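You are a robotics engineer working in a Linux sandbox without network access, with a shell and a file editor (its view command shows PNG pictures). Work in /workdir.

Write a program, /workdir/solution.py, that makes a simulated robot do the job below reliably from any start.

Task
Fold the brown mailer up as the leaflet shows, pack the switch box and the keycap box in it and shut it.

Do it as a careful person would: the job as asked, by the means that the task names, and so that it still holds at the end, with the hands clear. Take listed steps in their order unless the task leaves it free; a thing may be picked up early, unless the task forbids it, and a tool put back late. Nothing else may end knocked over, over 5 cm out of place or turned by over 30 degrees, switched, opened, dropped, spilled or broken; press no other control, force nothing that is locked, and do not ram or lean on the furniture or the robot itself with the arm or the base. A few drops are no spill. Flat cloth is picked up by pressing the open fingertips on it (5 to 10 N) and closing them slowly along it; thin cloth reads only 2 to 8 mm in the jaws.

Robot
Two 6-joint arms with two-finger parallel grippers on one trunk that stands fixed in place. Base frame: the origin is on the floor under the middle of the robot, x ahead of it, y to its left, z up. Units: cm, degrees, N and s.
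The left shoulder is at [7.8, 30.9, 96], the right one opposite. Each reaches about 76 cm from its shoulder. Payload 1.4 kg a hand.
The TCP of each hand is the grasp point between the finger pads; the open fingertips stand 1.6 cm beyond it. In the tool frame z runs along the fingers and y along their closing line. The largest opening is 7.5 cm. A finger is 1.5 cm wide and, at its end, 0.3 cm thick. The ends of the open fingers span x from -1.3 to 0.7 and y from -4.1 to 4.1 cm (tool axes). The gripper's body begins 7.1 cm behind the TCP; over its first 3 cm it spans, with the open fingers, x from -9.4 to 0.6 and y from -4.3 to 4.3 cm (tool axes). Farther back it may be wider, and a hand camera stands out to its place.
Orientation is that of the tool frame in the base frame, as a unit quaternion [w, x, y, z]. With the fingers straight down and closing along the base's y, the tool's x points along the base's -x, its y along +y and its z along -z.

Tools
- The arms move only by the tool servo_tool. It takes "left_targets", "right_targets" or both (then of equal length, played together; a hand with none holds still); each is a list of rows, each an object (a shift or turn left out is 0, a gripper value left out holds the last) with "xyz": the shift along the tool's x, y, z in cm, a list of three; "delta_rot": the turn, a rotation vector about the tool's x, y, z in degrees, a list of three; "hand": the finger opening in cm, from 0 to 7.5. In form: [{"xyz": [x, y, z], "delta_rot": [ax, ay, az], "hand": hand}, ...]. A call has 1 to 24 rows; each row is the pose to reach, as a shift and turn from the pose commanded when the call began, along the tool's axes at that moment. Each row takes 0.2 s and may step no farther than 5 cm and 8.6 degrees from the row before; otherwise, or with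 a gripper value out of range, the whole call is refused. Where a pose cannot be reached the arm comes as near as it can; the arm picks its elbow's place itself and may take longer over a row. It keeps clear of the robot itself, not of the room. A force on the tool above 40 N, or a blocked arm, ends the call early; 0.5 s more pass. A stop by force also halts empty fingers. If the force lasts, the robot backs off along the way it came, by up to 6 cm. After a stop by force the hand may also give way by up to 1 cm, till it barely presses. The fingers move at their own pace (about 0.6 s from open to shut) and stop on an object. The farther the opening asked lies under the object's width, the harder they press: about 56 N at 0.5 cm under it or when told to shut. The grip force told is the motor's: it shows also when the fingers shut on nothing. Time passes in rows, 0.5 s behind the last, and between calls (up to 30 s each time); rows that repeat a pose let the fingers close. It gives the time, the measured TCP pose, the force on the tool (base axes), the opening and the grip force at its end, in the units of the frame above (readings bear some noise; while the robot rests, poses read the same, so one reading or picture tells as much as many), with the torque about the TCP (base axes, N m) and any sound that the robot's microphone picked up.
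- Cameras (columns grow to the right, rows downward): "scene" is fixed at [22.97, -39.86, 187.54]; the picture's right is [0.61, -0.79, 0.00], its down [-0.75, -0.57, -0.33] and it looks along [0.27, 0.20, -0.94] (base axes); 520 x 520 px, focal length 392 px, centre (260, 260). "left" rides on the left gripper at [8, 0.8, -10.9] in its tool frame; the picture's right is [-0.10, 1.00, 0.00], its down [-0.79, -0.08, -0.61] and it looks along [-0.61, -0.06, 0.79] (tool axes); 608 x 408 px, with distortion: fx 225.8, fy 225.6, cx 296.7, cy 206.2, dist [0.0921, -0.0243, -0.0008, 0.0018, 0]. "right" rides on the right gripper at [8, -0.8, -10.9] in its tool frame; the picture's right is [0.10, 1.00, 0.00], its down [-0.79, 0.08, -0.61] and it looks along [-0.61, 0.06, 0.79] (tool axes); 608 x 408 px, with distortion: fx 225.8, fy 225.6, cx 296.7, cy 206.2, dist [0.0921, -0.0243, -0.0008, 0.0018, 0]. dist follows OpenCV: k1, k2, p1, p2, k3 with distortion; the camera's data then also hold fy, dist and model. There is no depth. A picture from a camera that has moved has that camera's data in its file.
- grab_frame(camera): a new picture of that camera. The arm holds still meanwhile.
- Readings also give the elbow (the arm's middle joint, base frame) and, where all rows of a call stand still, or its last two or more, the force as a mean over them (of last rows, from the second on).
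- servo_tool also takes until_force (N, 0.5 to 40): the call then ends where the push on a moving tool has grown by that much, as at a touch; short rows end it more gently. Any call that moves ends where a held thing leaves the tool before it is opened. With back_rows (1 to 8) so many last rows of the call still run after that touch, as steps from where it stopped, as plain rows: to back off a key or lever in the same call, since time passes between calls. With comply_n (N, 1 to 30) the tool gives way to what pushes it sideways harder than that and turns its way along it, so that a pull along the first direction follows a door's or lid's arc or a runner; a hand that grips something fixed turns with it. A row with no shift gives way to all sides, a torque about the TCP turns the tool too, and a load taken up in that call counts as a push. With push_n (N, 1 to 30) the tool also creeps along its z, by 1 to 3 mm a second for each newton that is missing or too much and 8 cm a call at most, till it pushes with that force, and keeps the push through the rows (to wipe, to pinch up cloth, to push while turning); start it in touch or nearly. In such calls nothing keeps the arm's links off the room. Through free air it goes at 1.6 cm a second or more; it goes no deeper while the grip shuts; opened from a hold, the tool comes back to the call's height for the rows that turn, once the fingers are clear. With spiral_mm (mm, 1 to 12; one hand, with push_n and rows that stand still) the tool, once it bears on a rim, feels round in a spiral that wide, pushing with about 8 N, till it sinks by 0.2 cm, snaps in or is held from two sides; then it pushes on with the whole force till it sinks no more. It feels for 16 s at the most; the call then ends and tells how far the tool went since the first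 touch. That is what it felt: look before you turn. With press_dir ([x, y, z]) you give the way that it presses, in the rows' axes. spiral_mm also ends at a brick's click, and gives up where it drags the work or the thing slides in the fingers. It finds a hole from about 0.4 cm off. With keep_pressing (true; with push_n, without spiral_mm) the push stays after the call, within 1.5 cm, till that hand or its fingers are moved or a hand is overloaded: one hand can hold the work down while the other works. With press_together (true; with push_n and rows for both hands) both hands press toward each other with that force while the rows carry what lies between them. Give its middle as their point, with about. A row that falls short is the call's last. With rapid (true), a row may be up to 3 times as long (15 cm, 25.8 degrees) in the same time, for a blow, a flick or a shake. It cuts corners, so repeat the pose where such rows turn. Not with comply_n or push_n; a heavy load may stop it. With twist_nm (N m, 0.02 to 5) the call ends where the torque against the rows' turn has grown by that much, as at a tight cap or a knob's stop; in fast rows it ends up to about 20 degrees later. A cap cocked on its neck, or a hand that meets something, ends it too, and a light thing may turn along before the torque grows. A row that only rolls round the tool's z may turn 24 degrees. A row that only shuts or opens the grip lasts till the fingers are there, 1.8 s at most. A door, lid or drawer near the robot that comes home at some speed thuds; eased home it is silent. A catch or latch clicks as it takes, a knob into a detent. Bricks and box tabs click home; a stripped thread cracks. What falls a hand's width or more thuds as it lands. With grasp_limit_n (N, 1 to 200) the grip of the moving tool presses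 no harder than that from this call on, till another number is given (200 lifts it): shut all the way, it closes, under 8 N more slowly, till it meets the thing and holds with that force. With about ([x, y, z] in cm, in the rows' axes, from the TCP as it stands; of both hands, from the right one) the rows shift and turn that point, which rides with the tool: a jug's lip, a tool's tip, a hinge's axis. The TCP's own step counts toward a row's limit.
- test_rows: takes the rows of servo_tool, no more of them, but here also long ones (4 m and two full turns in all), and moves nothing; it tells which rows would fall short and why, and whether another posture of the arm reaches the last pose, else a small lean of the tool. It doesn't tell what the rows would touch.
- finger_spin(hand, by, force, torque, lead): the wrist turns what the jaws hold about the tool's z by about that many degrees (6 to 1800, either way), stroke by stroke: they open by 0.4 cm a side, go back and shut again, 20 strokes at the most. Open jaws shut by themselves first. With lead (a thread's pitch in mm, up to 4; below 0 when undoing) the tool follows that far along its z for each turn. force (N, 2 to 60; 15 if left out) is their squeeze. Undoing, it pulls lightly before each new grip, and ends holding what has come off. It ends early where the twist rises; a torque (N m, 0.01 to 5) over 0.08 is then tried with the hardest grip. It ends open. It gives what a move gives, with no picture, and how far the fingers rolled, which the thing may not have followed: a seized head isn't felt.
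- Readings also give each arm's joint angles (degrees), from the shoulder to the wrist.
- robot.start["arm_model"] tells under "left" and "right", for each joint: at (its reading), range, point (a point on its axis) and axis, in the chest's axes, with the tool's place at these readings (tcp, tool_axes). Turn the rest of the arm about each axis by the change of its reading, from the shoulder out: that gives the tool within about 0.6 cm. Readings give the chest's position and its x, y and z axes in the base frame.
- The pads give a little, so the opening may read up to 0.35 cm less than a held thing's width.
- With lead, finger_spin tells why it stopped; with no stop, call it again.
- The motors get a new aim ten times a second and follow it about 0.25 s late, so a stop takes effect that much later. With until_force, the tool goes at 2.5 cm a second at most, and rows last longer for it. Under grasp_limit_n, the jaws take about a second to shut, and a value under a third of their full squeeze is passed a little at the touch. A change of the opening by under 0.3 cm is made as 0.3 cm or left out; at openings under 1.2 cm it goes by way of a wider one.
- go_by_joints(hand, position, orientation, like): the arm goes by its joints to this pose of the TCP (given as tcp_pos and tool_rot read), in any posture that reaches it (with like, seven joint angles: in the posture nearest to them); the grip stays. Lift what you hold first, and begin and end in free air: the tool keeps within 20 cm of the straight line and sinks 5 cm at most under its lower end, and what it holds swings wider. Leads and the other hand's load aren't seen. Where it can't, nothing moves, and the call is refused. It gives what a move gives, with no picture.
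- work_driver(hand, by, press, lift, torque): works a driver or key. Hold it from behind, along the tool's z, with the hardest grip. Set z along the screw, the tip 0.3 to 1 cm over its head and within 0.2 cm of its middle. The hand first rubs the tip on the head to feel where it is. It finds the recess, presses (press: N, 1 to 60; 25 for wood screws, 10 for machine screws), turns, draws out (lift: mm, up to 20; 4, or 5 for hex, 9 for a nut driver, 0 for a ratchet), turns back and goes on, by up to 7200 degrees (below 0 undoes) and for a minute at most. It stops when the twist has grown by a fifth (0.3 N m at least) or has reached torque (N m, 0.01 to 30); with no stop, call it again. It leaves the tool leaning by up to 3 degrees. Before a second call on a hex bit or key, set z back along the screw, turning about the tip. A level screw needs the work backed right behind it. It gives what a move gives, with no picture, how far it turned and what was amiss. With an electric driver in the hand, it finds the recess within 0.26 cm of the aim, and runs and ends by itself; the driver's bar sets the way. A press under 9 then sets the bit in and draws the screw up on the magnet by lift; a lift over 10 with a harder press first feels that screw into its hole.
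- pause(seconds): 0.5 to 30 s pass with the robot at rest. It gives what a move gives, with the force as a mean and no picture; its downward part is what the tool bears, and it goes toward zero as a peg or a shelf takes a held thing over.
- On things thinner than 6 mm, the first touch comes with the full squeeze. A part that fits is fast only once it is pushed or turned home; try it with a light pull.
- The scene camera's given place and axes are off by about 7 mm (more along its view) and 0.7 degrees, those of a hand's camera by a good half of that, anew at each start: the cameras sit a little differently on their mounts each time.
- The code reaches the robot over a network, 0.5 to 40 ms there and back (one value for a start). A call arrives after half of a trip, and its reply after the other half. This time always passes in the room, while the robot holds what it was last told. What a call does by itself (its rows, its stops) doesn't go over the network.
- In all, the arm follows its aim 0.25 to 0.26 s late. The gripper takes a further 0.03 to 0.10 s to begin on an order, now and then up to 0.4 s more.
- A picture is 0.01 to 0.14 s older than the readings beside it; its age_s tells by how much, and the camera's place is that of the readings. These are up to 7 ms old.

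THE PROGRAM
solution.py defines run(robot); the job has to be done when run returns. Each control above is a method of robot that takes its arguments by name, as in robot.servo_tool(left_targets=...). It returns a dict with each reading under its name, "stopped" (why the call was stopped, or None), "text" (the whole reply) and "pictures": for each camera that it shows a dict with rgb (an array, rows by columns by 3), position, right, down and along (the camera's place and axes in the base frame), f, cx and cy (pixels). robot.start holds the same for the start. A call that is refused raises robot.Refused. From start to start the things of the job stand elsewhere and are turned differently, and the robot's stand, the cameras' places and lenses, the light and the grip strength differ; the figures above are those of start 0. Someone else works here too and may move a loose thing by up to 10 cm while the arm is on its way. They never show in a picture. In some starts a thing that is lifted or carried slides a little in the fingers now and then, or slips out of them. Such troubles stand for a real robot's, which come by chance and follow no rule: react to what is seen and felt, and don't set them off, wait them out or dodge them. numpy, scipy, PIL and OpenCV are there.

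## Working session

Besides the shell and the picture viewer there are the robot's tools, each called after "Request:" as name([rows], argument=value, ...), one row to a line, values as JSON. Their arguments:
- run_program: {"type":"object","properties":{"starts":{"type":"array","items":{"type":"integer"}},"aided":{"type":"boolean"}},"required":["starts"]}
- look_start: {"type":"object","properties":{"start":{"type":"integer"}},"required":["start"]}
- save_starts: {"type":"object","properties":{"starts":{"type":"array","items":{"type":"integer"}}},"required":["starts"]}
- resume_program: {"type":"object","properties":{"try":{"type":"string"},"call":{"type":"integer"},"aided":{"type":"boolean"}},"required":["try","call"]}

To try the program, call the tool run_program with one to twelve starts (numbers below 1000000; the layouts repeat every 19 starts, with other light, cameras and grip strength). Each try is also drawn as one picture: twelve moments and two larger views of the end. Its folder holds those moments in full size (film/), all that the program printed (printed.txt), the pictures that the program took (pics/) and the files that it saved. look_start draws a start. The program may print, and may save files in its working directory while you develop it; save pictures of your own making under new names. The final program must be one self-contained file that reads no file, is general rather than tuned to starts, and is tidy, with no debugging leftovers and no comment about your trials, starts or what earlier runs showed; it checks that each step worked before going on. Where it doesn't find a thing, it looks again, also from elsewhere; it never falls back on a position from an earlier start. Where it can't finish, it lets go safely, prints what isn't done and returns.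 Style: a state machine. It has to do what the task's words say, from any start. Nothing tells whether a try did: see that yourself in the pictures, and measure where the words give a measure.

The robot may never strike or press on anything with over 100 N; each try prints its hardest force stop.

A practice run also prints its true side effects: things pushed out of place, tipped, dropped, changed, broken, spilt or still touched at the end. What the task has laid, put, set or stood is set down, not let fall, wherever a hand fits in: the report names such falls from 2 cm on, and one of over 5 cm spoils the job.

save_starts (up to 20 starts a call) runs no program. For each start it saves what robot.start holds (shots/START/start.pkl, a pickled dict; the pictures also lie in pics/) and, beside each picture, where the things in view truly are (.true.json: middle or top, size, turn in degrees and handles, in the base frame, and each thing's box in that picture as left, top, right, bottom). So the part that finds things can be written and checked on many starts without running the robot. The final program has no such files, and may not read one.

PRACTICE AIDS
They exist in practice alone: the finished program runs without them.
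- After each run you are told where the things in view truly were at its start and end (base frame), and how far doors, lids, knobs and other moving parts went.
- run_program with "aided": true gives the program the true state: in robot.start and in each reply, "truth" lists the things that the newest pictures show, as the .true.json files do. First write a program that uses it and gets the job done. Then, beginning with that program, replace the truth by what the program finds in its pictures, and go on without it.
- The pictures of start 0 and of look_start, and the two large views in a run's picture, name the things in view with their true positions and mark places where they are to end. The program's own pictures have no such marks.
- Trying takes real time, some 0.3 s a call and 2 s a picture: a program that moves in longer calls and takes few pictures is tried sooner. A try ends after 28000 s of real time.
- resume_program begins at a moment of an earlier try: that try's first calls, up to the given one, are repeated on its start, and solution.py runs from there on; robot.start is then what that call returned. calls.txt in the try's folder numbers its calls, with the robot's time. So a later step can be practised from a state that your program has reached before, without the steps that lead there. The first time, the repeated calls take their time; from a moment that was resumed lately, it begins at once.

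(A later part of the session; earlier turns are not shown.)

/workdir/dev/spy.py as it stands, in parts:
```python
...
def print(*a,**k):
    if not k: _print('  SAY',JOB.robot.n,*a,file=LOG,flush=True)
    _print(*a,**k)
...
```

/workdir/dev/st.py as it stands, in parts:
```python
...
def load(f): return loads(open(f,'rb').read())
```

```bash
cd /workdir; dev/lg 109 700; ls tmp | grep -i -E "leaf|sheet" ; ls runs/109_start38/film | head -30
```

```text
109_start24 su@0 ca@3 clta@30 pl@54 lifr@66 fofr@96 foba@113 foea0@148 foea1@176 fosi1@205 fosi0@227 sesi0@251 sesi1@263 pa0@273 pa1@307 befl@357 sefl@385 bewi1@402 sqwi1@411 bewi0@433 sqwi0@449 sh@472 <511 Done: the mailer is folded, packed and shut.> END 511 M46.8,0.5,-1 be+=90 fe+=90 fe-=89 i+=90 i-=94 o+=90 o-=90 w+=101 swi 46.7,-0.4,75.2 key 46.4,0.7,76.8
109_start33 su@0 ca@3 clta@30 pl@48 lifr@60 fofr@90 foba@110 foea0@158 foea1@187 fosi1@218 fosi0@236 sesi0@263 sesi1@273 pa0@284 pa1@320 befl@372 sefl@400 bewi1@416 sqwi1@426 bewi0@446 sqwi0@463 sh@484 <525 Done: the mailer is folded, packed and shut.> END 525 M48.5,0.6,0 fe+=89 swi 48.7,0.6,75.1 key 48.6,0.7,76.8
109_start35 su@0 ca@3 clta@30 pl@30 lifr@41 fofr@66 foba@83 foea0@112 foea1@140 fosi1@169 fosi0@199 sesi0@230 sesi1@240 pa0@251 pa1@289 befl@334 sefl@358 bewi1@372 sqwi1@381 bewi0@402 sqwi0@421 sh@440 <477 Done: the mailer is folded, packed and shut.> END 477 M47.3,1.0,1 fe+=89 swi 47.4,1.1,75.1 key 47.3,0.8,76.8
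109_start38 su@0 ca@3 clta@30 pl@51 lifr@62 fofr@87 foba@105 foea0@145 foea1@173 foea1@202 fosi1@214 sesi1@247 fosi0@260 sesi0@287 sesi1@297 pa0@307 pa1@342 befl@391 !410q0.87d0.2,-0.8,-2.4 sefl@415 bewi1@430 sqwi1@439 bewi0@458 sqwi0@477 sh@496 <534 Done: the mailer is folded, packed and shut.> END 534 M47.4,0.6,1 be+=90 fe+=89 fe-=89 i+=92 o+=90 o-=90 w+=101 swi 47.6,0.8,75.1 key 47.4,0.9,76.8
109_start40 su@0 ca@3 clta@30 pl@48 lifr@59 fofr@85 foba@105 foea0@138 foea1@166 fosi1@197 sesi1@231 fosi0@242 sesi0@279 sesi1@290 pa0@300 pa1@339 befl@386 sefl@413 bewi1@426 sqwi1@436 bewi0@456 sqwi0@475 sh@495 <530 Done: the mailer is folded, packed and shut.> END 530 M45.7,6.4,2 be+=90 T=88 F=89 fe+=89 i+=94 L=91 o+=90 w+=101 swi 45.9,6.3,75.1 key 45.6,6.2,76.8
00_0s.png
01_37s.png
02_59s.png
03_97s.png
04_149s.png
05_186s.png
06_273s.png
07_349s.png
08_487s.png
09_673s.png
10_760s.png
11_883s.png
```

View /workdir/runs/109_start38/film.png

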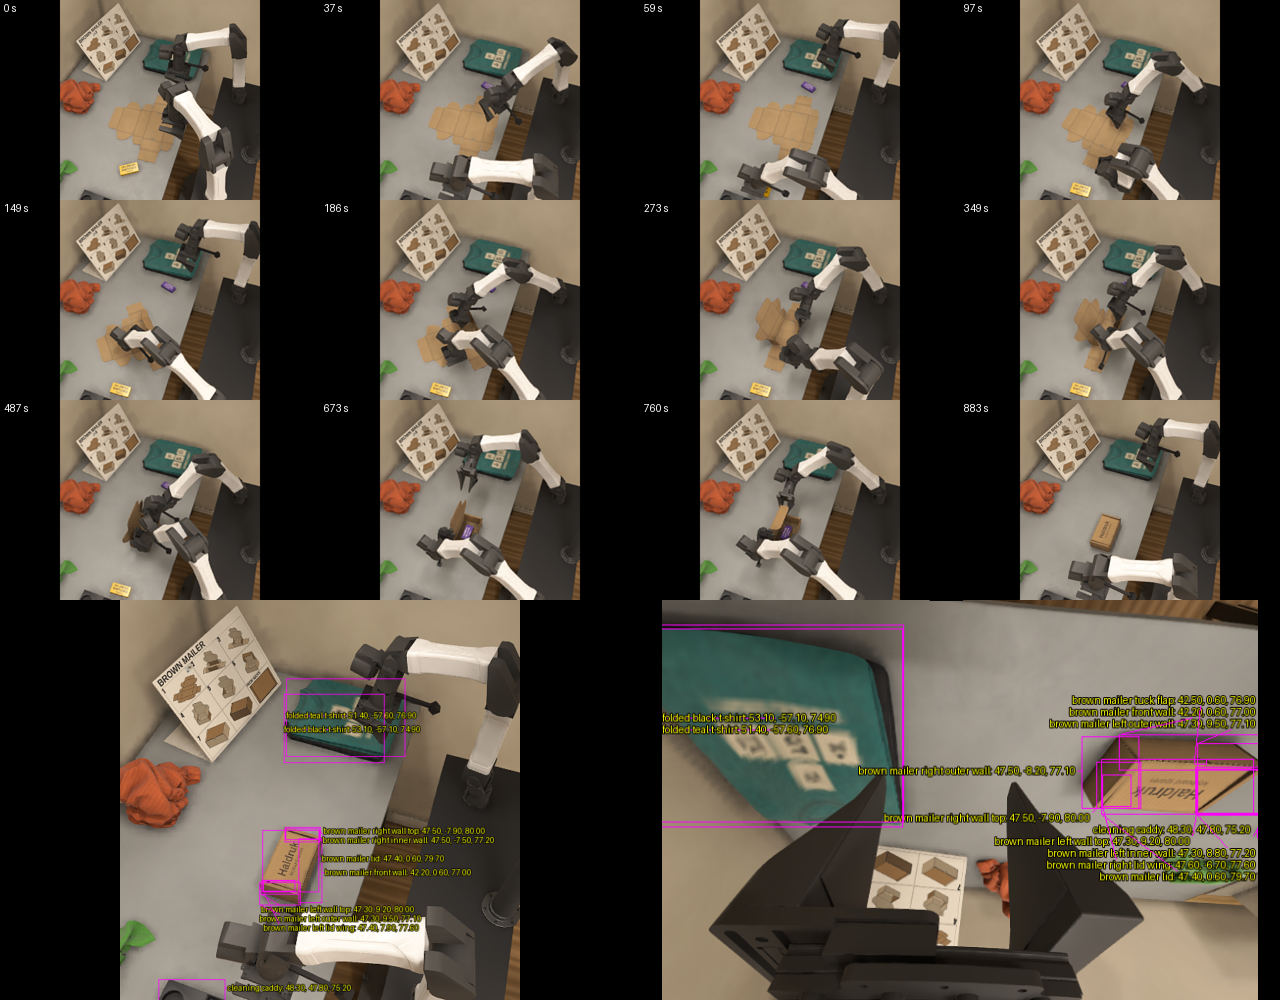

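```bash
cd /workdir && python3 - <<'P'
import cv2,json,glob,numpy as np
# leaflet corners from the scene picture; choose the hand pictures that face it
best=[]
for f in glob.glob('runs/109_*/pics/*.json'):
    if 'scene' in f or 'true' in f: continue
    p=json.load(open(f)); R=np.column_stack([p['right'],p['down'],p['along']]); c=(np.array([86,-52,86])-p['position'])@R
    if c[2]>0:
        u=p['f']*c[:2]/c[2]
        if 130<abs(u[0])<220 and abs(u[1])<110 or abs(u[0])<200 and -130<u[1]<-10: best.append((c[2],f,u))
best.sort(key=lambda b:b[0]); print([(round(b[0]),b[1][9:]) for b in best[:4]])
ims=[cv2.imread(b[1][:-4]+'png')[::-1,::-1] for b in best[:2]]
s=cv2.imread('runs/109_start38/film/11_883s.png'); k=s.shape[0]/400
M=cv2.getPerspectiveTransform(np.float32([(32,82),(117,5),(161,79),(85,167)])*k,np.float32([(0,0),(600,0),(600,700),(0,700)]))
w=cv2.warpPerspective(s,M,(608,816),flags=cv2.INTER_CUBIC)
cv2.imwrite('tmp/a.png',np.hstack([np.vstack(ims),w]))
P
```

```text
[(52, 'start38/pics/305_right.json'), (55, 'start33/pics/501_right.json'), (55, 'start35/pics/454_right.json'), (55, 'start38/pics/513_right.json')]
```

View /workdir/tmp/a.png

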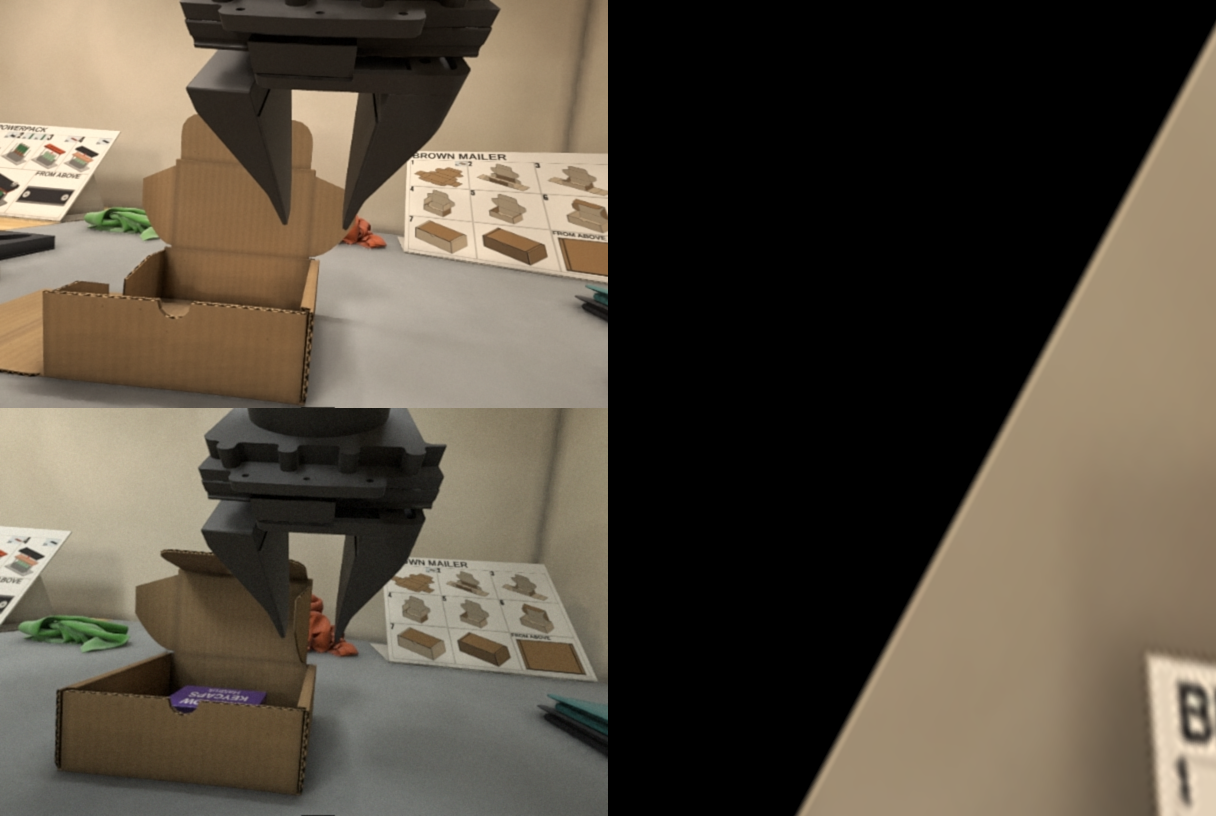

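Request:
run_program(starts=[101,102,103,104,105,106,107,108,110,112], aided=true)

```text
start 101: the program ran to its end; ended at 932 s after 584 calls; force stops 0; side effects: none; picture: runs/110_start101/film.png
truly, at the start (base frame, cm): brown mailer middle [44.2, 7.6, 74.1], turned -142.0 degrees; switch box middle [38.7, 27.8, 74.8], turned 11.0 degrees; brown mailer inside top [44.5, 7.2, 74.3], turned -142.0 degrees; keycap box middle [39.7, -25.6, 74.8], turned -6.0 degrees; screen spray middle [39.0, 50.6, 79.5], turned -90.0 degrees; air blower middle [38.5, 57.3, 79.8], turned -90.0 degrees; red lens brush middle [38.0, 63.8, 78.8], turned -90.0 degrees; putty pot middle [47.5, 53.3, 76.9], turned -90.0 degrees; swab tube middle [47.0, 65.6, 78.5], turned -90.0 degrees; lens fluid bottle middle [48.0, 60.3, 77.4], turned -90.0 degrees; brown mailer right inner wall middle [29.8, -3.5, 74.1], turned to -0.0 degrees (shut 90.0, open 0.0); brown mailer right wall top middle [32.3, -1.6, 74.1], turned to -0.0 degrees (shut 90.0, open 0.0); brown mailer right outer wall middle [34.9, 0.4, 74.1], turned to -0.0 degrees (shut 90.0, open 0.0); brown mailer right back ear middle [40.5, -5.3, 74.1], turned to 0.0 degrees (shut 90.0, open 0.0); cleaning caddy middle [48.3, 57.8, 75.2], turned -90.0 degrees; brown mailer right front ear middle [30.9, 7.3, 74.1], turned to -0.0 degrees (shut 90.0, open 0.0)
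truly, at the end (base frame, cm): brown mailer middle [55.4, 0.7, 74.1], turned -88.0 degrees; switch box middle [54.6, 0.7, 75.1], turned -89.0 degrees; brown mailer inside top [55.8, 0.7, 74.3], turned -88.0 degrees; keycap box middle [54.7, 0.7, 76.8], turned 92.0 degrees; screen spray middle [39.0, 50.6, 79.5], turned -90.0 degrees; air blower middle [38.5, 57.3, 79.8], turned -90.0 degrees; folded teal t-shirt middle [51.4, -47.6, 76.9], turned -89.0 degrees; putty pot middle [47.5, 53.3, 76.9], turned -90.0 degrees; folded black t-shirt middle [53.1, -47.1, 74.9], turned -91.0 degrees; red lens brush middle [38.0, 63.8, 78.8], turned -90.0 degrees; lens fluid bottle middle [48.0, 60.3, 77.4], turned -90.0 degrees; cleaning caddy middle [48.3, 57.8, 75.2], turned -90.0 degrees; swab tube middle [47.0, 65.6, 78.5], turned -90.0 degrees; brown mailer right wall top middle [55.7, -7.8, 80.0], turned to 85.7 degrees (shut 90.0, open 0.0); brown mailer right lid wing middle [55.5, -6.6, 81.4], turned to 100.3 degrees (shut 90.0, open 0.0); brown mailer left wall top middle [55.2, 9.2, 80.0], turned to 87.6 degrees (shut 90.0, open 0.0)
truly, parts that move: brown mailer right inner wall turns from 90 (shut) to 0 (open) degrees: -0 at the start, -0 to 107.8 on the way, 93.6 at the end; brown mailer right wall top turns from 90 (shut) to 0 (open) degrees: -0 at the start, -0.2 to 88.1 on the way, 85.7 at the end; brown mailer right outer wall turns from 90 (shut) to 0 (open) degrees: -0 at the start, -0 to 90.4 on the way, 89.5 at the end; brown mailer right back ear turns from 90 (shut) to 0 (open) degrees: 0 at the start, -24 to 150.9 on the way, 89.5 at the end; brown mailer right front ear turns from 90 (shut) to 0 (open) degrees: -0 at the start, -12.4 to 169.1 on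 the way, 89.6 at the end; brown mailer front wall turns from 90 (shut) to 0 (open) degrees: 0 at the start, 0 to 142.4 on the way, 90.6 at the end; brown mailer right lid wing turns from 90 (shut) to 0 (open) degrees: 0 at the start, 0 to 172 on the way, 100.3 at the end; brown mailer left front ear turns from 90 (shut) to 0 (open) degrees: -0 at the start, -14.4 to 168.6 on the way, 89.5 at the end
shut: the jaws read 0.00 cm at the front wall
shut: the jaws read 0.00 cm at the front wall
Done: the mailer is folded, packed and shut.

start 102: the program ran to its end; ended at 906 s after 560 calls; force stops 1, the hardest at 40 N; side effects: none; picture: runs/110_start102/film.png
truly, at the start (base frame, cm): brown mailer middle [44.6, 8.9, 74.1], turned -106.0 degrees; switch box middle [38.7, 35.4, 74.8], turned 1.0 degrees; brown mailer inside top [45.0, 8.8, 74.3], turned -106.0 degrees; keycap box middle [37.2, -21.1, 74.8], turned 3.0 degrees; brown mailer left front ear middle [39.8, 21.4, 74.1], turned to -0.0 degrees (shut 90.0, open 0.0); brown mailer right front ear middle [34.1, 0.7, 74.1], turned to -0.0 degrees (shut 90.0, open 0.0); brown mailer right inner wall middle [39.7, -8.6, 74.1], turned to -0.0 degrees (shut 90.0, open 0.0); brown mailer left inner wall middle [49.4, 26.4, 74.1], turned to -0.0 degrees (shut 90.0, open 0.0); brown mailer right wall top middle [40.6, -5.5, 74.1], turned to -0.0 degrees (shut 90.0, open 0.0); brown mailer left wall top middle [48.6, 23.4, 74.1], turned to -0.0 degrees (shut 90.0, open 0.0); brown mailer left outer wall middle [47.7, 20.2, 74.1], turned to -0.0 degrees (shut 90.0, open 0.0); brown mailer right outer wall middle [41.4, -2.4, 74.1], turned to -0.0 degrees (shut 90.0, open 0.0);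 brown mailer front wall middle [36.9, 11.1, 74.1], turned to 0.0 degrees (shut 90.0, open 0.0); brown mailer left back ear middle [55.1, 17.1, 74.1], turned to 0.0 degrees (shut 90.0, open 0.0); brown mailer right back ear middle [49.3, -3.5, 74.1], turned to 0.0 degrees (shut 90.0, open 0.0); screen spray middle [39.0, 55.6, 79.5], turned -90.0 degrees
truly, at the end (base frame, cm): brown mailer middle [56.3, -6.4, 74.1], turned -92.0 degrees; switch box middle [55.9, -6.3, 75.1], turned -88.0 degrees; brown mailer inside top [56.7, -6.5, 74.3], turned -92.0 degrees; keycap box middle [56.0, -6.3, 76.8], turned 90.0 degrees; folded teal t-shirt middle [51.4, -42.6, 76.9], turned -89.0 degrees; screen spray middle [39.0, 55.6, 79.5], turned -90.0 degrees; folded black t-shirt middle [53.1, -42.1, 74.9], turned -91.0 degrees; putty pot middle [47.5, 58.3, 76.9], turned -90.0 degrees; air blower middle [38.5, 62.3, 79.8], turned -90.0 degrees; brown mailer right lid wing middle [55.9, -13.8, 81.4], turned to 100.3 degrees (shut 90.0, open 0.0); brown mailer right wall top middle [56.1, -15.0, 80.0], turned to 84.6 degrees (shut 90.0, open 0.0); brown mailer right outer wall middle [56.1, -15.3, 77.1], turned to 89.5 degrees (shut 90.0, open 0.0); brown mailer tuck flap middle [51.4, -6.3, 84.6], turned to 73.6 degrees (shut 90.0, open 0.0); brown mailer right inner wall middle [56.1, -14.6, 77.2], turned to 94.7 degrees (shut 90.0, open 0.0); red lens brush middle [38.0, 68.8, 78.8], turned -90.0 degrees; lens fluid bottle middle [48.0, 65.3, 77.4], turned -90.0 degrees
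truly, parts that move: brown mailer left front ear turns from 90 (shut) to 0 (open) degrees: -0 at the start, -15.7 to 169.2 on the way, 89.5 at the end; brown mailer right front ear turns from 90 (shut) to 0 (open) degrees: -0 at the start, -13.6 to 168.2 on the way, 89.5 at the end; brown mailer right inner wall turns from 90 (shut) to 0 (open) degrees: -0 at the start, -0 to 109.4 on the way, 94.7 at the end; brown mailer left inner wall turns from 90 (shut) to 0 (open) degrees: -0 at the start, -0 to 108.1 on the way, 91.7 at the end; brown mailer right wall top turns from 90 (shut) to 0 (open) degrees: -0 at the start, -0 to 86.8 on the way, 84.6 at the end; brown mailer left wall top turns from 90 (shut) to 0 (open) degrees: -0 at the start, -0 to 93 on the way, 87.6 at the end; brown mailer left outer wall turns from 90 (shut) to 0 (open) degrees: -0 at the start, -0 to 89.8 on the way, 89.5 at the end; brown mailer right outer wall turns from 90 (shut) to 0 (open) degrees: -0 at the start, -0 to 90.4 on the way, 89.5 at the end
shut: stopped in row 1 (left hand): the arm was blocked; the commanded pose is now the measured one
shut: the jaws read 0.00 cm at the front wall
shut: the jaws read 0.00 cm at the front wall
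Done: the mailer is folded, packed and shut.

start 103: the program ran to its end; ended at 850 s after 515 calls; force stops 0; side effects: none; picture: runs/110_start103/film.png
truly, at the start (base frame, cm): brown mailer middle [48.2, -2.8, 74.1], turned -76.0 degrees; switch box middle [53.2, 27.2, 74.8], turned 153.0 degrees; brown mailer inside top [48.6, -2.7, 74.3], turned -76.0 degrees; keycap box middle [52.0, -28.7, 74.8], turned -35.0 degrees; brown mailer right front ear middle [43.1, -15.1, 74.1], turned to -0.0 degrees (shut 90.0, open 0.0); brown mailer left front ear middle [38.0, 5.7, 74.1], turned to -0.0 degrees (shut 90.0, open 0.0); brown mailer right wall top middle [51.8, -17.4, 74.1], turned to -0.0 degrees (shut 90.0, open 0.0); brown mailer right inner wall middle [52.5, -20.5, 74.1], turned to -0.0 degrees (shut 90.0, open 0.0); brown mailer right outer wall middle [51.0, -14.3, 74.1], turned to -0.0 degrees (shut 90.0, open 0.0); brown mailer left wall top middle [44.7, 11.7, 74.1], turned to -0.0 degrees (shut 90.0, open 0.0); brown mailer left inner wall middle [44.0, 14.8, 74.1], turned to -0.0 degrees (shut 90.0, open 0.0); brown mailer left outer wall middle [45.5, 8.6, 74.1], turned to -0.0 degrees (shut 90.0, open 0.0); brown mailer front wall middle [40.5, -4.7, 74.1], turned to 0.0 degrees (shut 90.0, open 0.0); brown mailer right back ear middle [58.5, -11.4, 74.1], turned to 0.0 degrees (shut 90.0, open 0.0); brown mailer left back ear middle [53.4, 9.5, 74.1], turned to 0.0 degrees (shut 90.0, open 0.0); brown mailer back wall middle [56.1, -0.9, 74.1], turned to -0.0 degrees (shut 90.0, open 0.0)
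truly, at the end (base frame, cm): brown mailer middle [45.9, 1.1, 74.1], turned -87.0 degrees; screen spray middle [44.0, 45.6, 79.5], turned -90.0 degrees; air blower middle [43.5, 52.3, 79.8], turned -90.0 degrees; putty pot middle [52.5, 48.3, 76.9], turned -90.0 degrees; brown mailer left wall top middle [45.5, 9.6, 80.0], turned to 86.4 degrees (shut 90.0, open 0.0); brown mailer left front ear middle [42.5, 9.4, 76.9], turned to 89.4 degrees (shut 90.0, open 0.0); brown mailer left outer wall middle [45.5, 9.9, 77.1], turned to 89.5 degrees (shut 90.0, open 0.0); brown mailer right wall top middle [46.4, -7.4, 80.0], turned to 85.2 degrees (shut 90.0, open 0.0); brown mailer left inner wall middle [45.5, 9.2, 77.2], turned to 92.8 degrees (shut 90.0, open 0.0); folded teal t-shirt middle [56.4, -52.6, 76.9], turned -89.0 degrees; brown mailer left lid wing middle [45.7, 8.4, 77.6], turned to 100.6 degrees (shut 90.0, open 0.0); lens fluid bottle middle [53.0, 55.3, 77.4], turned -90.0 degrees; brown mailer right outer wall middle [46.4, -7.8, 77.1], turned to 89.5 degrees (shut 90.0, open 0.0); brown mailer right inner wall middle [46.4, -7.1, 77.2], turned to 94.0 degrees (shut 90.0, open 0.0); folded black t-shirt middle [58.1, -52.1, 74.9], turned -91.0 degrees; brown mailer right lid wing middle [46.4, -6.2, 77.6], turned to 100.4 degrees (shut 90.0, open 0.0)
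truly, parts that move: brown mailer right front ear turns from 90 (shut) to 0 (open) degrees: -0 at the start, -13.5 to 168.7 on the way, 89.5 at the end; brown mailer left front ear turns from 90 (shut) to 0 (open) degrees: -0 at the start, -15.9 to 169.3 on the way, 89.4 at the end; brown mailer right wall top turns from 90 (shut) to 0 (open) degrees: -0 at the start, -0 to 87.4 on the way, 85.2 at the end; brown mailer right inner wall turns from 90 (shut) to 0 (open) degrees: -0 at the start, -0 to 109.2 on the way, 94 at the end; brown mailer right outer wall turns from 90 (shut) to 0 (open) degrees: -0 at the start, -0 to 90.4 on the way, 89.5 at the end; brown mailer left wall top turns from 90 (shut) to 0 (open) degrees: -0 at the start, -0 to 92.2 on the way, 86.4 at the end; brown mailer left inner wall turns from 90 (shut) to 0 (open) degrees: -0 at the start, -0 to 105.5 on the way, 92.8 at the end; brown mailer left outer wall turns from 90 (shut) to 0 (open) degrees: -0 at the start, -0 to 89.8 on the way, 89.5 at the end
Done: the mailer is folded, packed and shut.

start 104: the program ran to its end; ended at 892 s after 547 calls; force stops 0; side effects: none; picture: runs/110_start104/film.png
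truly, at the start (base frame, cm): brown mailer middle [46.7, 17.8, 74.1], turned -165.0 degrees; switch box middle [40.2, 36.6, 74.8], turned -78.0 degrees; brown mailer inside top [46.8, 17.4, 74.3], turned -165.0 degrees; keycap box middle [40.3, -12.5, 74.8], turned -126.0 degrees; brown mailer right front ear middle [34.3, 22.7, 74.1], turned to -0.0 degrees (shut 90.0, open 0.0); brown mailer right back ear middle [38.4, 7.4, 74.1], turned to 0.0 degrees (shut 90.0, open 0.0); brown mailer right inner wall middle [29.2, 13.2, 74.1], turned to -0.0 degrees (shut 90.0, open 0.0); brown mailer front wall middle [44.7, 25.6, 74.1], turned to 0.0 degrees (shut 90.0, open 0.0); brown mailer right lid wing middle [41.4, -0.1, 74.1], turned to 0.0 degrees (shut 90.0, open 0.0); brown mailer right wall top middle [32.3, 14.0, 74.1], turned to -0.0 degrees (shut 90.0, open 0.0); brown mailer right outer wall middle [35.4, 14.8, 74.1], turned to -0.0 degrees (shut 90.0, open 0.0); brown mailer left front ear middle [55.1, 28.2, 74.1], turned to -0.0 degrees (shut 90.0, open 0.0); brown mailer lid middle [50.8, 2.4, 74.1], turned to -0.0 degrees (shut 90.0, open 0.0); brown mailer back wall middle [48.8, 10.0, 74.1], turned to -0.0 degrees (shut 90.0, open 0.0); brown mailer tuck flap middle [52.8, -4.8, 74.1], turned to -0.0 degrees (shut 90.0, open 0.0); screen spray middle [39.0, 60.6, 79.5], turned -90.0 degrees
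truly, at the end (base frame, cm): brown mailer middle [46.4, 5.4, 74.1], turned -90.0 degrees; folded teal t-shirt middle [51.4, -37.6, 76.9], turned -89.0 degrees; brown mailer left wall top middle [46.4, 13.9, 80.0], turned to 86.8 degrees (shut 90.0, open 0.0); folded black t-shirt middle [53.1, -37.1, 74.9], turned -91.0 degrees; brown mailer left front ear middle [43.5, 13.9, 76.9], turned to 89.6 degrees (shut 90.0, open 0.0); brown mailer left outer wall middle [46.4, 14.3, 77.1], turned to 89.5 degrees (shut 90.0, open 0.0); brown mailer left inner wall middle [46.4, 13.6, 77.2], turned to 92.5 degrees (shut 90.0, open 0.0); brown mailer left lid wing middle [46.5, 12.7, 77.6], turned to 100.4 degrees (shut 90.0, open 0.0); brown mailer front wall middle [41.2, 5.4, 77.0], turned to 89.2 degrees (shut 90.0, open 0.0); brown mailer tuck flap middle [41.5, 5.4, 76.9], turned to 88.2 degrees (shut 90.0, open 0.0); brown mailer lid middle [46.4, 5.4, 79.7], turned to 91.4 degrees (shut 90.0, open 0.0); putty pot middle [47.5, 63.3, 76.9], turned -90.0 degrees; brown mailer right wall top middle [46.4, -3.1, 80.0], turned to 84.1 degrees (shut 90.0, open 0.0); brown mailer back wall middle [51.5, 5.4, 77.1], turned to 91.3 degrees (shut 90.0, open 0.0); brown mailer right outer wall middle [46.4, -3.4, 77.1], turned to 89.5 degrees (shut 90.0, open 0.0); brown mailer right inner wall middle [46.4, -2.7, 77.2], turned to 95.2 degrees (shut 90.0, open 0.0)
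truly, parts that move: brown mailer right front ear turns from 90 (shut) to 0 (open) degrees: -0 at the start, -12.4 to 167.4 on the way, 89.5 at the end; brown mailer right back ear turns from 90 (shut) to 0 (open) degrees: 0 at the start, -24.5 to 154.4 on the way, 89.7 at the end; brown mailer right inner wall turns from 90 (shut) to 0 (open) degrees: -0 at the start, -0 to 110.7 on the way, 95.2 at the end; brown mailer front wall turns from 90 (shut) to 0 (open) degrees: 0 at the start, 0 to 142.4 on the way, 89.2 at the end; brown mailer right lid wing turns from 90 (shut) to 0 (open) degrees: 0 at the start, 0 to 172 on the way, 100.4 at the end; brown mailer right wall top turns from 90 (shut) to 0 (open) degrees: -0 at the start, -0 to 90.5 on the way, 84.1 at the end; brown mailer right outer wall turns from 90 (shut) to 0 (open) degrees: -0 at the start, -0 to 90.4 on the way, 89.5 at the end; brown mailer left front ear turns from 90 (shut) to 0 (open) degrees: -0 at the start, -14.5 to 168.6 on the way, 89.6 at the end
Done: the mailer is folded, packed and shut.

start 105: the program ran to its end; ended at 901 s after 555 calls; force stops 0; side effects: none; picture: runs/110_start105/film.png
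truly, at the start (base frame, cm): brown mailer middle [48.6, 0.4, 74.1], turned -49.0 degrees; switch box middle [45.2, 25.1, 74.8], turned -26.0 degrees; brown mailer inside top [48.9, 0.7, 74.3], turned -49.0 degrees; keycap box middle [44.7, -24.9, 74.8], turned -111.0 degrees; brown mailer left inner wall middle [36.7, 14.1, 74.1], turned to -0.0 degrees (shut 90.0, open 0.0); brown mailer left wall top middle [38.7, 11.7, 74.1], turned to -0.0 degrees (shut 90.0, open 0.0); brown mailer left outer wall middle [40.9, 9.3, 74.1], turned to -0.0 degrees (shut 90.0, open 0.0); brown mailer left back ear middle [47.5, 13.7, 74.1], turned to 0.0 degrees (shut 90.0, open 0.0); brown mailer left front ear middle [35.6, 3.3, 74.1], turned to -0.0 degrees (shut 90.0, open 0.0); brown mailer left lid wing middle [54.1, 18.4, 74.1], turned to 0.0 degrees (shut 90.0, open 0.0); folded teal t-shirt middle [56.4, -52.6, 76.9], turned -89.0 degrees; brown mailer back wall middle [54.7, 5.8, 74.1], turned to -0.0 degrees (shut 90.0, open 0.0); brown mailer front wall middle [42.6, -4.9, 74.1], turned to 0.0 degrees (shut 90.0, open 0.0); folded black t-shirt middle [58.1, -52.1, 74.9], turned -91.0 degrees; brown mailer lid middle [60.6, 11.0, 74.1], turned to -0.0 degrees (shut 90.0, open 0.0); screen spray middle [44.0, 45.6, 79.5], turned -90.0 degrees
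truly, at the end (base frame, cm): brown mailer middle [47.0, 0.4, 74.1], turned -90.0 degrees; screen spray middle [44.0, 45.6, 79.5], turned -90.0 degrees; air blower middle [43.5, 52.3, 79.8], turned -90.0 degrees; putty pot middle [52.5, 48.3, 76.9], turned -90.0 degrees; red lens brush middle [43.0, 58.8, 78.8], turned -90.0 degrees; brown mailer left wall top middle [46.9, 8.9, 80.0], turned to 86.8 degrees (shut 90.0, open 0.0); brown mailer left front ear middle [44.0, 8.9, 76.9], turned to 89.4 degrees (shut 90.0, open 0.0); brown mailer left outer wall middle [46.9, 9.3, 77.1], turned to 89.5 degrees (shut 90.0, open 0.0); lens fluid bottle middle [53.0, 55.3, 77.4], turned -90.0 degrees; brown mailer left inner wall middle [46.9, 8.6, 77.2], turned to 92.4 degrees (shut 90.0, open 0.0); brown mailer left lid wing middle [47.0, 7.7, 77.6], turned to 100.5 degrees (shut 90.0, open 0.0); brown mailer right wall top middle [47.0, -8.1, 80.0], turned to 84.1 degrees (shut 90.0, open 0.0); folded teal t-shirt middle [56.4, -52.6, 76.9], turned -89.0 degrees; brown mailer right outer wall middle [47.0, -8.4, 77.1], turned to 89.5 degrees (shut 90.0, open 0.0); swab tube middle [52.0, 60.6, 78.5], turned -90.0 degrees; folded black t-shirt middle [58.1, -52.1, 74.9], turned -91.0 degrees
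truly, parts that move: brown mailer left inner wall turns from 90 (shut) to 0 (open) degrees: -0 at the start, -0 to 108.2 on the way, 92.4 at the end; brown mailer left wall top turns from 90 (shut) to 0 (open) degrees: -0 at the start, -0 to 90.6 on the way, 86.8 at the end; brown mailer left outer wall turns from 90 (shut) to 0 (open) degrees: -0 at the start, -0 to 89.8 on the way, 89.5 at the end; brown mailer left back ear turns from 90 (shut) to 0 (open) degrees: 0 at the start, -23.4 to 153.1 on the way, 89.5 at the end; brown mailer left front ear turns from 90 (shut) to 0 (open) degrees: -0 at the start, -16 to 168.1 on the way, 89.4 at the end; brown mailer left lid wing turns from 90 (shut) to 0 (open) degrees: 0 at the start, -35.4 to 172 on the way, 100.5 at the end; brown mailer back wall turns from 90 (shut) to 0 (open) degrees: -0 at the start, -0 to 145.3 on the way, 91.3 at the end; brown mailer front wall turns from 90 (shut) to 0 (open) degrees: 0 at the start, 0 to 143 on the way, 89.2 at the end
pack: stopped in row 6 (left hand): the held thing left the tool; the commanded pose is now the measured one
Done: the mailer is folded, packed and shut.

start 106: the program ran to its end; ended at 816 s after 494 calls; force stops 0; side effects: none; picture: runs/110_start106/film.png
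truly, at the start (base frame, cm): brown mailer middle [45.5, -0.2, 74.1], turned -117.0 degrees; switch box middle [51.0, 26.3, 74.8], turned 136.0 degrees; brown mailer inside top [45.9, -0.4, 74.3], turned -117.0 degrees; keycap box middle [48.6, -30.8, 74.8], turned -7.0 degrees; screen spray middle [44.0, 45.6, 79.5], turned -90.0 degrees; air blower middle [43.5, 52.3, 79.8], turned -90.0 degrees; red lens brush middle [43.0, 58.8, 78.8], turned -90.0 degrees; putty pot middle [52.5, 48.3, 76.9], turned -90.0 degrees; lens fluid bottle middle [53.0, 55.3, 77.4], turned -90.0 degrees; swab tube middle [52.0, 60.6, 78.5], turned -90.0 degrees; folded teal t-shirt middle [56.4, -52.6, 76.9], turned -89.0 degrees; folded black t-shirt middle [58.1, -52.1, 74.9], turned -91.0 degrees; cleaning caddy middle [53.3, 52.8, 75.2], turned -90.0 degrees; brown mailer right inner wall middle [37.2, -16.4, 74.1], turned to -0.0 degrees (shut 90.0, open 0.0); brown mailer right wall top middle [38.7, -13.6, 74.1], turned to -0.0 degrees (shut 90.0, open 0.0); brown mailer left front ear middle [43.4, 12.9, 74.1], turned to -0.0 degrees (shut 90.0, open 0.0)
truly, at the end (base frame, cm): brown mailer middle [47.3, 0.8, 74.1], turned -89.0 degrees; screen spray middle [44.0, 45.6, 79.5], turned -90.0 degrees; putty pot middle [52.5, 48.3, 76.9], turned -90.0 degrees; brown mailer left wall top middle [47.2, 9.3, 80.0], turned to 87.2 degrees (shut 90.0, open 0.0); brown mailer right wall top middle [47.5, -7.7, 80.0], turned to 84.4 degrees (shut 90.0, open 0.0); folded teal t-shirt middle [56.4, -52.6, 76.9], turned -89.0 degrees; brown mailer left front ear middle [44.3, 9.3, 76.9], turned to 89.4 degrees (shut 90.0, open 0.0); lens fluid bottle middle [53.0, 55.3, 77.4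], turned -90.0 degrees; brown mailer left outer wall middle [47.2, 9.7, 77.1], turned to 89.5 degrees (shut 90.0, open 0.0); brown mailer left inner wall middle [47.2, 8.9, 77.2], turned to 92.1 degrees (shut 90.0, open 0.0); brown mailer right outer wall middle [47.5, -8.0, 77.1], turned to 89.5 degrees (shut 90.0, open 0.0); folded black t-shirt middle [58.1, -52.1, 74.9], turned -91.0 degrees; brown mailer left lid wing middle [47.3, 8.1, 77.6], turned to 100.7 degrees (shut 90.0, open 0.0); brown mailer right inner wall middle [47.5, -7.3, 77.2], turned to 94.8 degrees (shut 90.0, open 0.0); swab tube middle [52.0, 60.6, 78.5], turned -90.0 degrees; brown mailer right lid wing middle [47.5, -6.5, 77.6], turned to 100.5 degrees (shut 90.0, open 0.0)
truly, parts that move: brown mailer right inner wall turns from 90 (shut) to 0 (open) degrees: -0 at the start, -0 to 109.7 on the way, 94.8 at the end; brown mailer right wall top turns from 90 (shut) to 0 (open) degrees: -0 at the start, -0 to 86.5 on the way, 84.4 at the end; brown mailer left front ear turns from 90 (shut) to 0 (open) degrees: -0 at the start, -16.3 to 168.6 on the way, 89.4 at the end; brown mailer right outer wall turns from 90 (shut) to 0 (open) degrees: -0 at the start, -0.1 to 90.3 on the way, 89.5 at the end; brown mailer right front ear turns from 90 (shut) to 0 (open) degrees: -0 at the start, -13.8 to 169.3 on the way, 89.4 at the end; brown mailer front wall turns from 90 (shut) to 0 (open) degrees: 0 at the start, 0 to 143 on the way, 89.2 at the end; brown mailer right back ear turns from 90 (shut) to 0 (open) degrees: 0 at the start, -23.8 to 149.8 on the way, 89.4 at the end; brown mailer left outer wall turns from 90 (shut) to 0 (open) degrees: -0 at the start, -0 to 89.9 on the way, 89.5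 at the end
Done: the mailer is folded, packed and shut.

start 107: the program ran to its end; ended at 909 s after 558 calls; force stops 0; side effects: none; picture: runs/110_start107/film.png
truly, at the start (base frame, cm): brown mailer middle [48.3, 6.9, 74.1], turned -112.0 degrees; switch box middle [53.3, 37.1, 74.8], turned -90.0 degrees; brown mailer inside top [48.7, 6.8, 74.3], turned -112.0 degrees; keycap box middle [52.7, -15.3, 74.8], turned 132.0 degrees; folded teal t-shirt middle [56.4, -42.6, 76.9], turned -89.0 degrees; folded black t-shirt middle [58.1, -42.1, 74.9], turned -91.0 degrees; screen spray middle [44.0, 55.6, 79.5], turned -90.0 degrees; air blower middle [43.5, 62.3, 79.8], turned -90.0 degrees; red lens brush middle [43.0, 68.8, 78.8], turned -90.0 degrees; putty pot middle [52.5, 58.3, 76.9], turned -90.0 degrees; swab tube middle [52.0, 70.6, 78.5], turned -90.0 degrees; brown mailer right inner wall middle [41.5, -9.9, 74.1], turned to -0.0 degrees (shut 90.0, open 0.0)
truly, at the end (base frame, cm): brown mailer middle [56.4, 0.1, 74.1], turned -85.0 degrees; switch box middle [55.6, 0.5, 75.1], turned 94.0 degrees; brown mailer inside top [56.8, 0.1, 74.3], turned -85.0 degrees; keycap box middle [55.6, 0.1, 76.8], turned -87.0 degrees; screen spray middle [44.0, 55.6, 79.5], turned -90.0 degrees; folded teal t-shirt middle [56.4, -42.6, 76.9], turned -89.0 degrees; folded black t-shirt middle [58.1, -42.1, 74.9], turned -91.0 degrees; air blower middle [43.5, 62.3, 79.8], turned -90.0 degrees; putty pot middle [52.5, 58.3, 76.9], turned -90.0 degrees; brown mailer left wall top middle [55.7, 8.5, 80.0], turned to 87.0 degrees (shut 90.0, open 0.0); brown mailer right wall top middle [57.1, -8.4, 80.0], turned to 86.8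 degrees (shut 90.0, open 0.0); brown mailer left lid wing middle [55.6, 7.3, 81.4], turned to 100.5 degrees (shut 90.0, open 0.0); brown mailer right lid wing middle [56.8, -7.3, 81.4], turned to 100.3 degrees (shut 90.0, open 0.0); brown mailer left outer wall middle [55.6, 8.9, 77.1], turned to 89.5 degrees (shut 90.0, open 0.0); brown mailer right outer wall middle [57.1, -8.8, 77.1], turned to 89.5 degrees (shut 90.0, open 0.0); brown mailer left inner wall middle [55.7, 8.2, 77.2], turned to 92.3 degrees (shut 90.0, open 0.0)
truly, parts that move: brown mailer right inner wall turns from 90 (shut) to 0 (open) degrees: -0 at the start, -0 to 108.4 on the way, 92.4 at the end; brown mailer front wall turns from 90 (shut) to 0 (open) degrees: 0 at the start, 0 to 142 on the way, 90.6 at the end; brown mailer left front ear turns from 90 (shut) to 0 (open) degrees: -0 at the start, -13.5 to 169.6 on the way, 89.5 at the end; brown mailer right wall top turns from 90 (shut) to 0 (open) degrees: -0 at the start, -0 to 88.8 on the way, 86.8 at the end; brown mailer right outer wall turns from 90 (shut) to 0 (open) degrees: -0 at the start, -0 to 90.4 on the way, 89.5 at the end; brown mailer right front ear turns from 90 (shut) to 0 (open) degrees: -0 at the start, -11.6 to 168.3 on the way, 89.5 at the end; brown mailer left outer wall turns from 90 (shut) to 0 (open) degrees: -0 at the start, -0 to 89.8 on the way, 89.5 at the end; brown mailer right back ear turns from 90 (shut) to 0 (open) degrees: 0 at the start, -24.2 to 145.6 on the way, 89.4 at the end
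shut: the jaws read 0.00 cm at the front wall
shut: the jaws read 0.00 cm at the front wall
Done: the mailer is folded, packed and shut.

start 108: the program ran to its end; ended at 936 s after 572 calls; force stops 0; side effects: none; picture: runs/110_start108/film.png
truly, at the start (base frame, cm): brown mailer middle [46.1, -7.9, 74.1], turned -116.0 degrees; switch box middle [49.1, 27.0, 74.8], turned -63.0 degrees; brown mailer inside top [46.4, -8.1, 74.3], turned -116.0 degrees; keycap box middle [47.8, -29.6, 74.8], turned 25.0 degrees; brown mailer right inner wall middle [38.2, -24.2, 74.1], turned to -0.0 degrees (shut 90.0, open 0.0); brown mailer right wall top middle [39.6, -21.4, 74.1], turned to -0.0 degrees (shut 90.0, open 0.0); brown mailer right front ear middle [34.3, -14.1, 74.1], turned to -0.0 degrees (shut 90.0, open 0.0); brown mailer right outer wall middle [41.0, -18.5, 74.1], turned to -0.0 degrees (shut 90.0, open 0.0); screen spray middle [44.0, 45.6, 79.5], turned -90.0 degrees; air blower middle [43.5, 52.3, 79.8], turned -90.0 degrees; brown mailer right back ear middle [48.5, -21.0, 74.1], turned to 0.0 degrees (shut 90.0, open 0.0); red lens brush middle [43.0, 58.8, 78.8], turned -90.0 degrees; brown mailer front wall middle [38.8, -4.4, 74.1], turned to 0.0 degrees (shut 90.0, open 0.0); putty pot middle [52.5, 48.3, 76.9], turned -90.0 degrees; brown mailer back wall middle [53.3, -11.4, 74.1], turned to -0.0 degrees (shut 90.0, open 0.0); brown mailer right lid wing middle [56.2, -23.7, 74.1], turned to 0.0 degrees (shut 90.0, open 0.0)
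truly, at the end (base frame, cm): brown mailer middle [58.6, 2.4, 74.1], turned -91.0 degrees; switch box middle [58.5, 2.6, 75.1], turned -89.0 degrees; keycap box middle [58.5, 2.4, 76.8], turned 90.0 degrees; screen spray middle [44.0, 45.6, 79.5], turned -90.0 degrees; air blower middle [43.5, 52.3, 79.8], turned -90.0 degrees; putty pot middle [52.5, 48.3, 76.9], turned -90.0 degrees; red lens brush middle [43.0, 58.8, 78.8], turned -90.0 degrees; lens fluid bottle middle [53.0, 55.3, 77.4], turned -90.0 degrees; folded teal t-shirt middle [56.4, -52.6, 76.9], turned -89.0 degrees; folded black t-shirt middle [58.1, -52.1, 74.9], turned -91.0 degrees; swab tube middle [52.0, 60.6, 78.5], turned -90.0 degrees; cleaning caddy middle [53.3, 52.8, 75.2], turned -90.0 degrees; brown mailer left wall top middle [58.7, 10.9, 80.0], turned to 87.1 degrees (shut 90.0, open 0.0); brown mailer left lid wing middle [58.5, 9.7, 81.4], turned to 100.6 degrees (shut 90.0, open 0.0); brown mailer right wall top middle [58.4, -6.1, 80.0], turned to 85.8 degrees (shut 90.0, open 0.0); brown mailer left outer wall middle [58.7, 11.2, 77.1], turned to 89.5 degrees (shut 90.0, open 0.0)
truly, parts that move: brown mailer right inner wall turns from 90 (shut) to 0 (open) degrees: -0 at the start, -0 to 110.5 on the way, 93.5 at the end; brown mailer right wall top turns from 90 (shut) to 0 (open) degrees: -0 at the start, -0 to 88.8 on the way, 85.8 at the end; brown mailer right front ear turns from 90 (shut) to 0 (open) degrees: -0 at the start, -13.3 to 169.3 on the way, 89.6 at the end; brown mailer right outer wall turns from 90 (shut) to 0 (open) degrees: -0 at the start, -0 to 90.4 on the way, 89.5 at the end; brown mailer right back ear turns from 90 (shut) to 0 (open) degrees: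 0 at the start, -24.4 to 151.2 on the way, 89.5 at the end; brown mailer front wall turns from 90 (shut) to 0 (open) degrees: 0 at the start, 0 to 142.8 on the way, 90.6 at the end; brown mailer back wall turns from 90 (shut) to 0 (open) degrees: -0 at the start, -0 to 145.3 on the way, 90.8 at the end; brown mailer right lid wing turns from 90 (shut) to 0 (open) degrees: 0 at the start, 0 to 172 on the way, 100.6 at the end
pack: the keycap box isn't in the jaws
shut: the jaws read 0.00 cm at the front wall
shut: the jaws read 0.00 cm at the front wall
Done: the mailer is folded, packed and shut.

start 110: the program ran to its end; ended at 941 s after 576 calls; force stops 0; side effects: none; picture: runs/110_start110/film.png
truly, at the start (base frame, cm): brown mailer middle [45.6, 4.5, 74.1], turned -4.0 degrees; switch box middle [41.8, 37.9, 74.8], turned -115.0 degrees; brown mailer inside top [45.6, 4.9, 74.3], turned -4.0 degrees; keycap box middle [40.2, -19.6, 74.8], turned 4.0 degrees; brown mailer left front ear middle [34.4, -2.7, 74.1], turned to -0.0 degrees (shut 90.0, open 0.0); brown mailer left inner wall middle [27.5, 5.6, 74.1], turned to -0.0 degrees (shut 90.0, open 0.0); brown mailer left wall top middle [30.6, 5.4, 74.1], turned to -0.0 degrees (shut 90.0, open 0.0); brown mailer left outer wall middle [33.9, 5.2, 74.1], turned to -0.0 degrees (shut 90.0, open 0.0); brown mailer front wall middle [45.1, -3.5, 74.1], turned to 0.0 degrees (shut 90.0, open 0.0); brown mailer left back ear middle [35.4, 13.1, 74.1], turned to 0.0 degrees (shut 90.0, open 0.0); brown mailer left lid wing middle [36.9, 21.0, 74.1], turned to 0.0 degrees (shut 90.0, open 0.0); brown mailer back wall middle [46.1, 12.5, 74.1], turned to -0.0 degrees (shut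 90.0, open 0.0); brown mailer lid middle [46.6, 20.4, 74.1], turned to -0.0 degrees (shut 90.0, open 0.0); brown mailer tuck flap middle [47.1, 27.9, 74.1], turned to -0.0 degrees (shut 90.0, open 0.0); brown mailer right front ear middle [55.8, -4.1, 74.1], turned to -0.0 degrees (shut 90.0, open 0.0); brown mailer right outer wall middle [57.3, 3.7, 74.1], turned to -0.0 degrees (shut 90.0, open 0.0)
truly, at the end (base frame, cm): brown mailer middle [55.0, -1.3, 74.1], turned -91.0 degrees; switch box middle [54.6, -1.0, 75.1], turned 92.0 degrees; brown mailer inside top [55.4, -1.3, 74.3], turned -91.0 degrees; keycap box middle [54.6, -1.6, 76.8], turned 91.0 degrees; screen spray middle [39.0, 55.6, 79.5], turned -90.0 degrees; folded teal t-shirt middle [51.4, -42.6, 76.9], turned -89.0 degrees; folded black t-shirt middle [53.1, -42.1, 74.9], turned -91.0 degrees; air blower middle [38.5, 62.3, 79.8], turned -90.0 degrees; putty pot middle [47.5, 58.3, 76.9], turned -90.0 degrees; brown mailer right wall top middle [54.9, -9.9, 80.0], turned to 86.5 degrees (shut 90.0, open 0.0); brown mailer right lid wing middle [54.7, -8.7, 81.3], turned to 100.3 degrees (shut 90.0, open 0.0); brown mailer right outer wall middle [54.9, -10.2, 77.1], turned to 89.5 degrees (shut 90.0, open 0.0); brown mailer right inner wall middle [54.9, -9.5, 77.2], turned to 92.8 degrees (shut 90.0, open 0.0); brown mailer tuck flap middle [50.0, -1.3, 84.5], turned to 73.7 degrees (shut 90.0, open 0.0); lens fluid bottle middle [48.0, 65.3, 77.4], turned -90.0 degrees; brown mailer left wall top middle [55.1, 7.2, 80.0], turned to 87.7 degrees (shut 90.0, open 0.0)
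truly, parts that move: brown mailer left front ear turns from 90 (shut) to 0 (open) degrees: -0 at the start, -15.9 to 169.4 on the way, 89.5 at the end; brown mailer left inner wall turns from 90 (shut) to 0 (open) degrees: -0 at the start, -0 to 102.8 on the way, 91.6 at the end; brown mailer left wall top turns from 90 (shut) to 0 (open) degrees: -0 at the start, -0.1 to 98.3 on the way, 87.7 at the end; brown mailer left outer wall turns from 90 (shut) to 0 (open) degrees: -0 at the start, -0 to 89.7 on the way, 89.5 at the end; brown mailer front wall turns from 90 (shut) to 0 (open) degrees: 0 at the start, 0 to 143 on the way, 90.7 at the end; brown mailer left back ear turns from 90 (shut) to 0 (open) degrees: 0 at the start, -23.3 to 153.7 on the way, 89.5 at the end; brown mailer left lid wing turns from 90 (shut) to 0 (open) degrees: 0 at the start, -48.5 to 172 on the way, 100.3 at the end; brown mailer back wall turns from 90 (shut) to 0 (open) degrees: -0 at the start, -0 to 145.2 on the way, 91 at the end
shut: the jaws read 0.00 cm at the front wall
Done: the mailer is folded, packed and shut.

start 112: the program ran to its end; ended at 888 s after 545 calls; force stops 0; side effects: none; picture: runs/110_start112/film.png
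truly, at the start (base frame, cm): brown mailer middle [49.3, 3.4, 74.1], turned -63.0 degrees; switch box middle [38.2, 32.5, 74.8], turned -99.0 degrees; brown mailer inside top [49.7, 3.6, 74.3], turned -63.0 degrees; keycap box middle [44.1, -20.6, 74.8], turned 31.0 degrees; folded teal t-shirt middle [51.4, -47.6, 76.9], turned -89.0 degrees; folded black t-shirt middle [53.1, -47.1, 74.9], turned -91.0 degrees; brown mailer left front ear middle [37.4, 9.5, 74.1], turned to -0.0 degrees (shut 90.0, open 0.0); brown mailer left inner wall middle [41.2, 19.7, 74.1], turned to -0.0 degrees (shut 90.0, open 0.0); brown mailer left wall top middle [42.6, 16.8, 74.1], turned to -0.0 degrees (shut 90.0, open 0.0); brown mailer left outer wall middle [44.1, 13.9, 74.1], turned to -0.0 degrees (shut 90.0, open 0.0); brown mailer front wall middle [42.1, -0.2, 74.1], turned to 0.0 degrees (shut 90.0, open 0.0); brown mailer left back ear middle [51.6, 16.6, 74.1], turned to 0.0 degrees (shut 90.0, open 0.0); brown mailer back wall middle [56.5, 7.0, 74.1], turned to -0.0 degrees (shut 90.0, open 0.0); brown mailer left lid wing middle [59.2, 19.3, 74.1], turned to 0.0 degrees (shut 90.0, open 0.0); screen spray middle [39.0, 50.6, 79.5], turned -90.0 degrees; brown mailer right front ear middle [47.0, -9.7, 74.1], turned to -0.0 degrees (shut 90.0, open 0.0)
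truly, at the end (base frame, cm): brown mailer middle [48.0, 0.2, 74.1], turned -90.0 degrees; screen spray middle [39.0, 50.6, 79.5], turned -90.0 degrees; folded teal t-shirt middle [51.4, -47.6, 76.9], turned -89.0 degrees; air blower middle [38.5, 57.3, 79.8], turned -90.0 degrees; putty pot middle [47.5, 53.3, 76.9], turned -90.0 degrees; folded black t-shirt middle [53.1, -47.1, 74.9], turned -91.0 degrees; brown mailer left wall top middle [47.9, 8.7, 80.0], turned to 87.4 degrees (shut 90.0, open 0.0); brown mailer left front ear middle [45.0, 8.7, 76.9], turned to 89.5 degrees (shut 90.0, open 0.0); brown mailer left outer wall middle [47.9, 9.0, 77.1], turned to 89.5 degrees (shut 90.0, open 0.0); brown mailer right wall top middle [48.0, -8.4, 80.0], turned to 85.3 degrees (shut 90.0, open 0.0); brown mailer left inner wall middle [47.9, 8.3, 77.2], turned to 91.9 degrees (shut 90.0, open 0.0); lens fluid bottle middle [48.0, 60.3, 77.4], turned -90.0 degrees; brown mailer left lid wing middle [48.0, 7.5, 77.6], turned to 100.6 degrees (shut 90.0, open 0.0); brown mailer right outer wall middle [48.0, -8.7, 77.1], turned to 89.5 degrees (shut 90.0, open 0.0); brown mailer right inner wall middle [48.0, -8.0, 77.2], turned to 94.0 degrees (shut 90.0, open 0.0); brown mailer right lid wing middle [48.1, -7.1, 77.6], turned to 100.5 degrees (shut 90.0, open 0.0)
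truly, parts that move: brown mailer left front ear turns from 90 (shut) to 0 (open) degrees: -0 at the start, -15.3 to 168.5 on the way, 89.5 at the end; brown mailer left inner wall turns from 90 (shut) to 0 (open) degrees: -0 at the start, -0 to 103.5 on the way, 91.9 at the end; brown mailer left wall top turns from 90 (shut) to 0 (open) degrees: -0 at the start, -0 to 92.5 on the way, 87.4 at the end; brown mailer left outer wall turns from 90 (shut) to 0 (open) degrees: -0 at the start, -0 to 89.8 on the way, 89.5 at the end; brown mailer front wall turns from 90 (shut) to 0 (open) degrees: 0 at the start, 0 to 142.8 on the way, 89.2 at the end; brown mailer left back ear turns from 90 (shut) to 0 (open) degrees: 0 at the start, -23.7 to 149.5 on the way, 89.5 at the end; brown mailer back wall turns from 90 (shut) to 0 (open) degrees: -0 at the start, -0 to 145.3 on the way, 91.2 at the end; brown mailer left lid wing turns from 90 (shut) to 0 (open) degrees: 0 at the start, -12 to 172 on the way, 100.6 at the end
Done: the mailer is folded, packed and shut.
```

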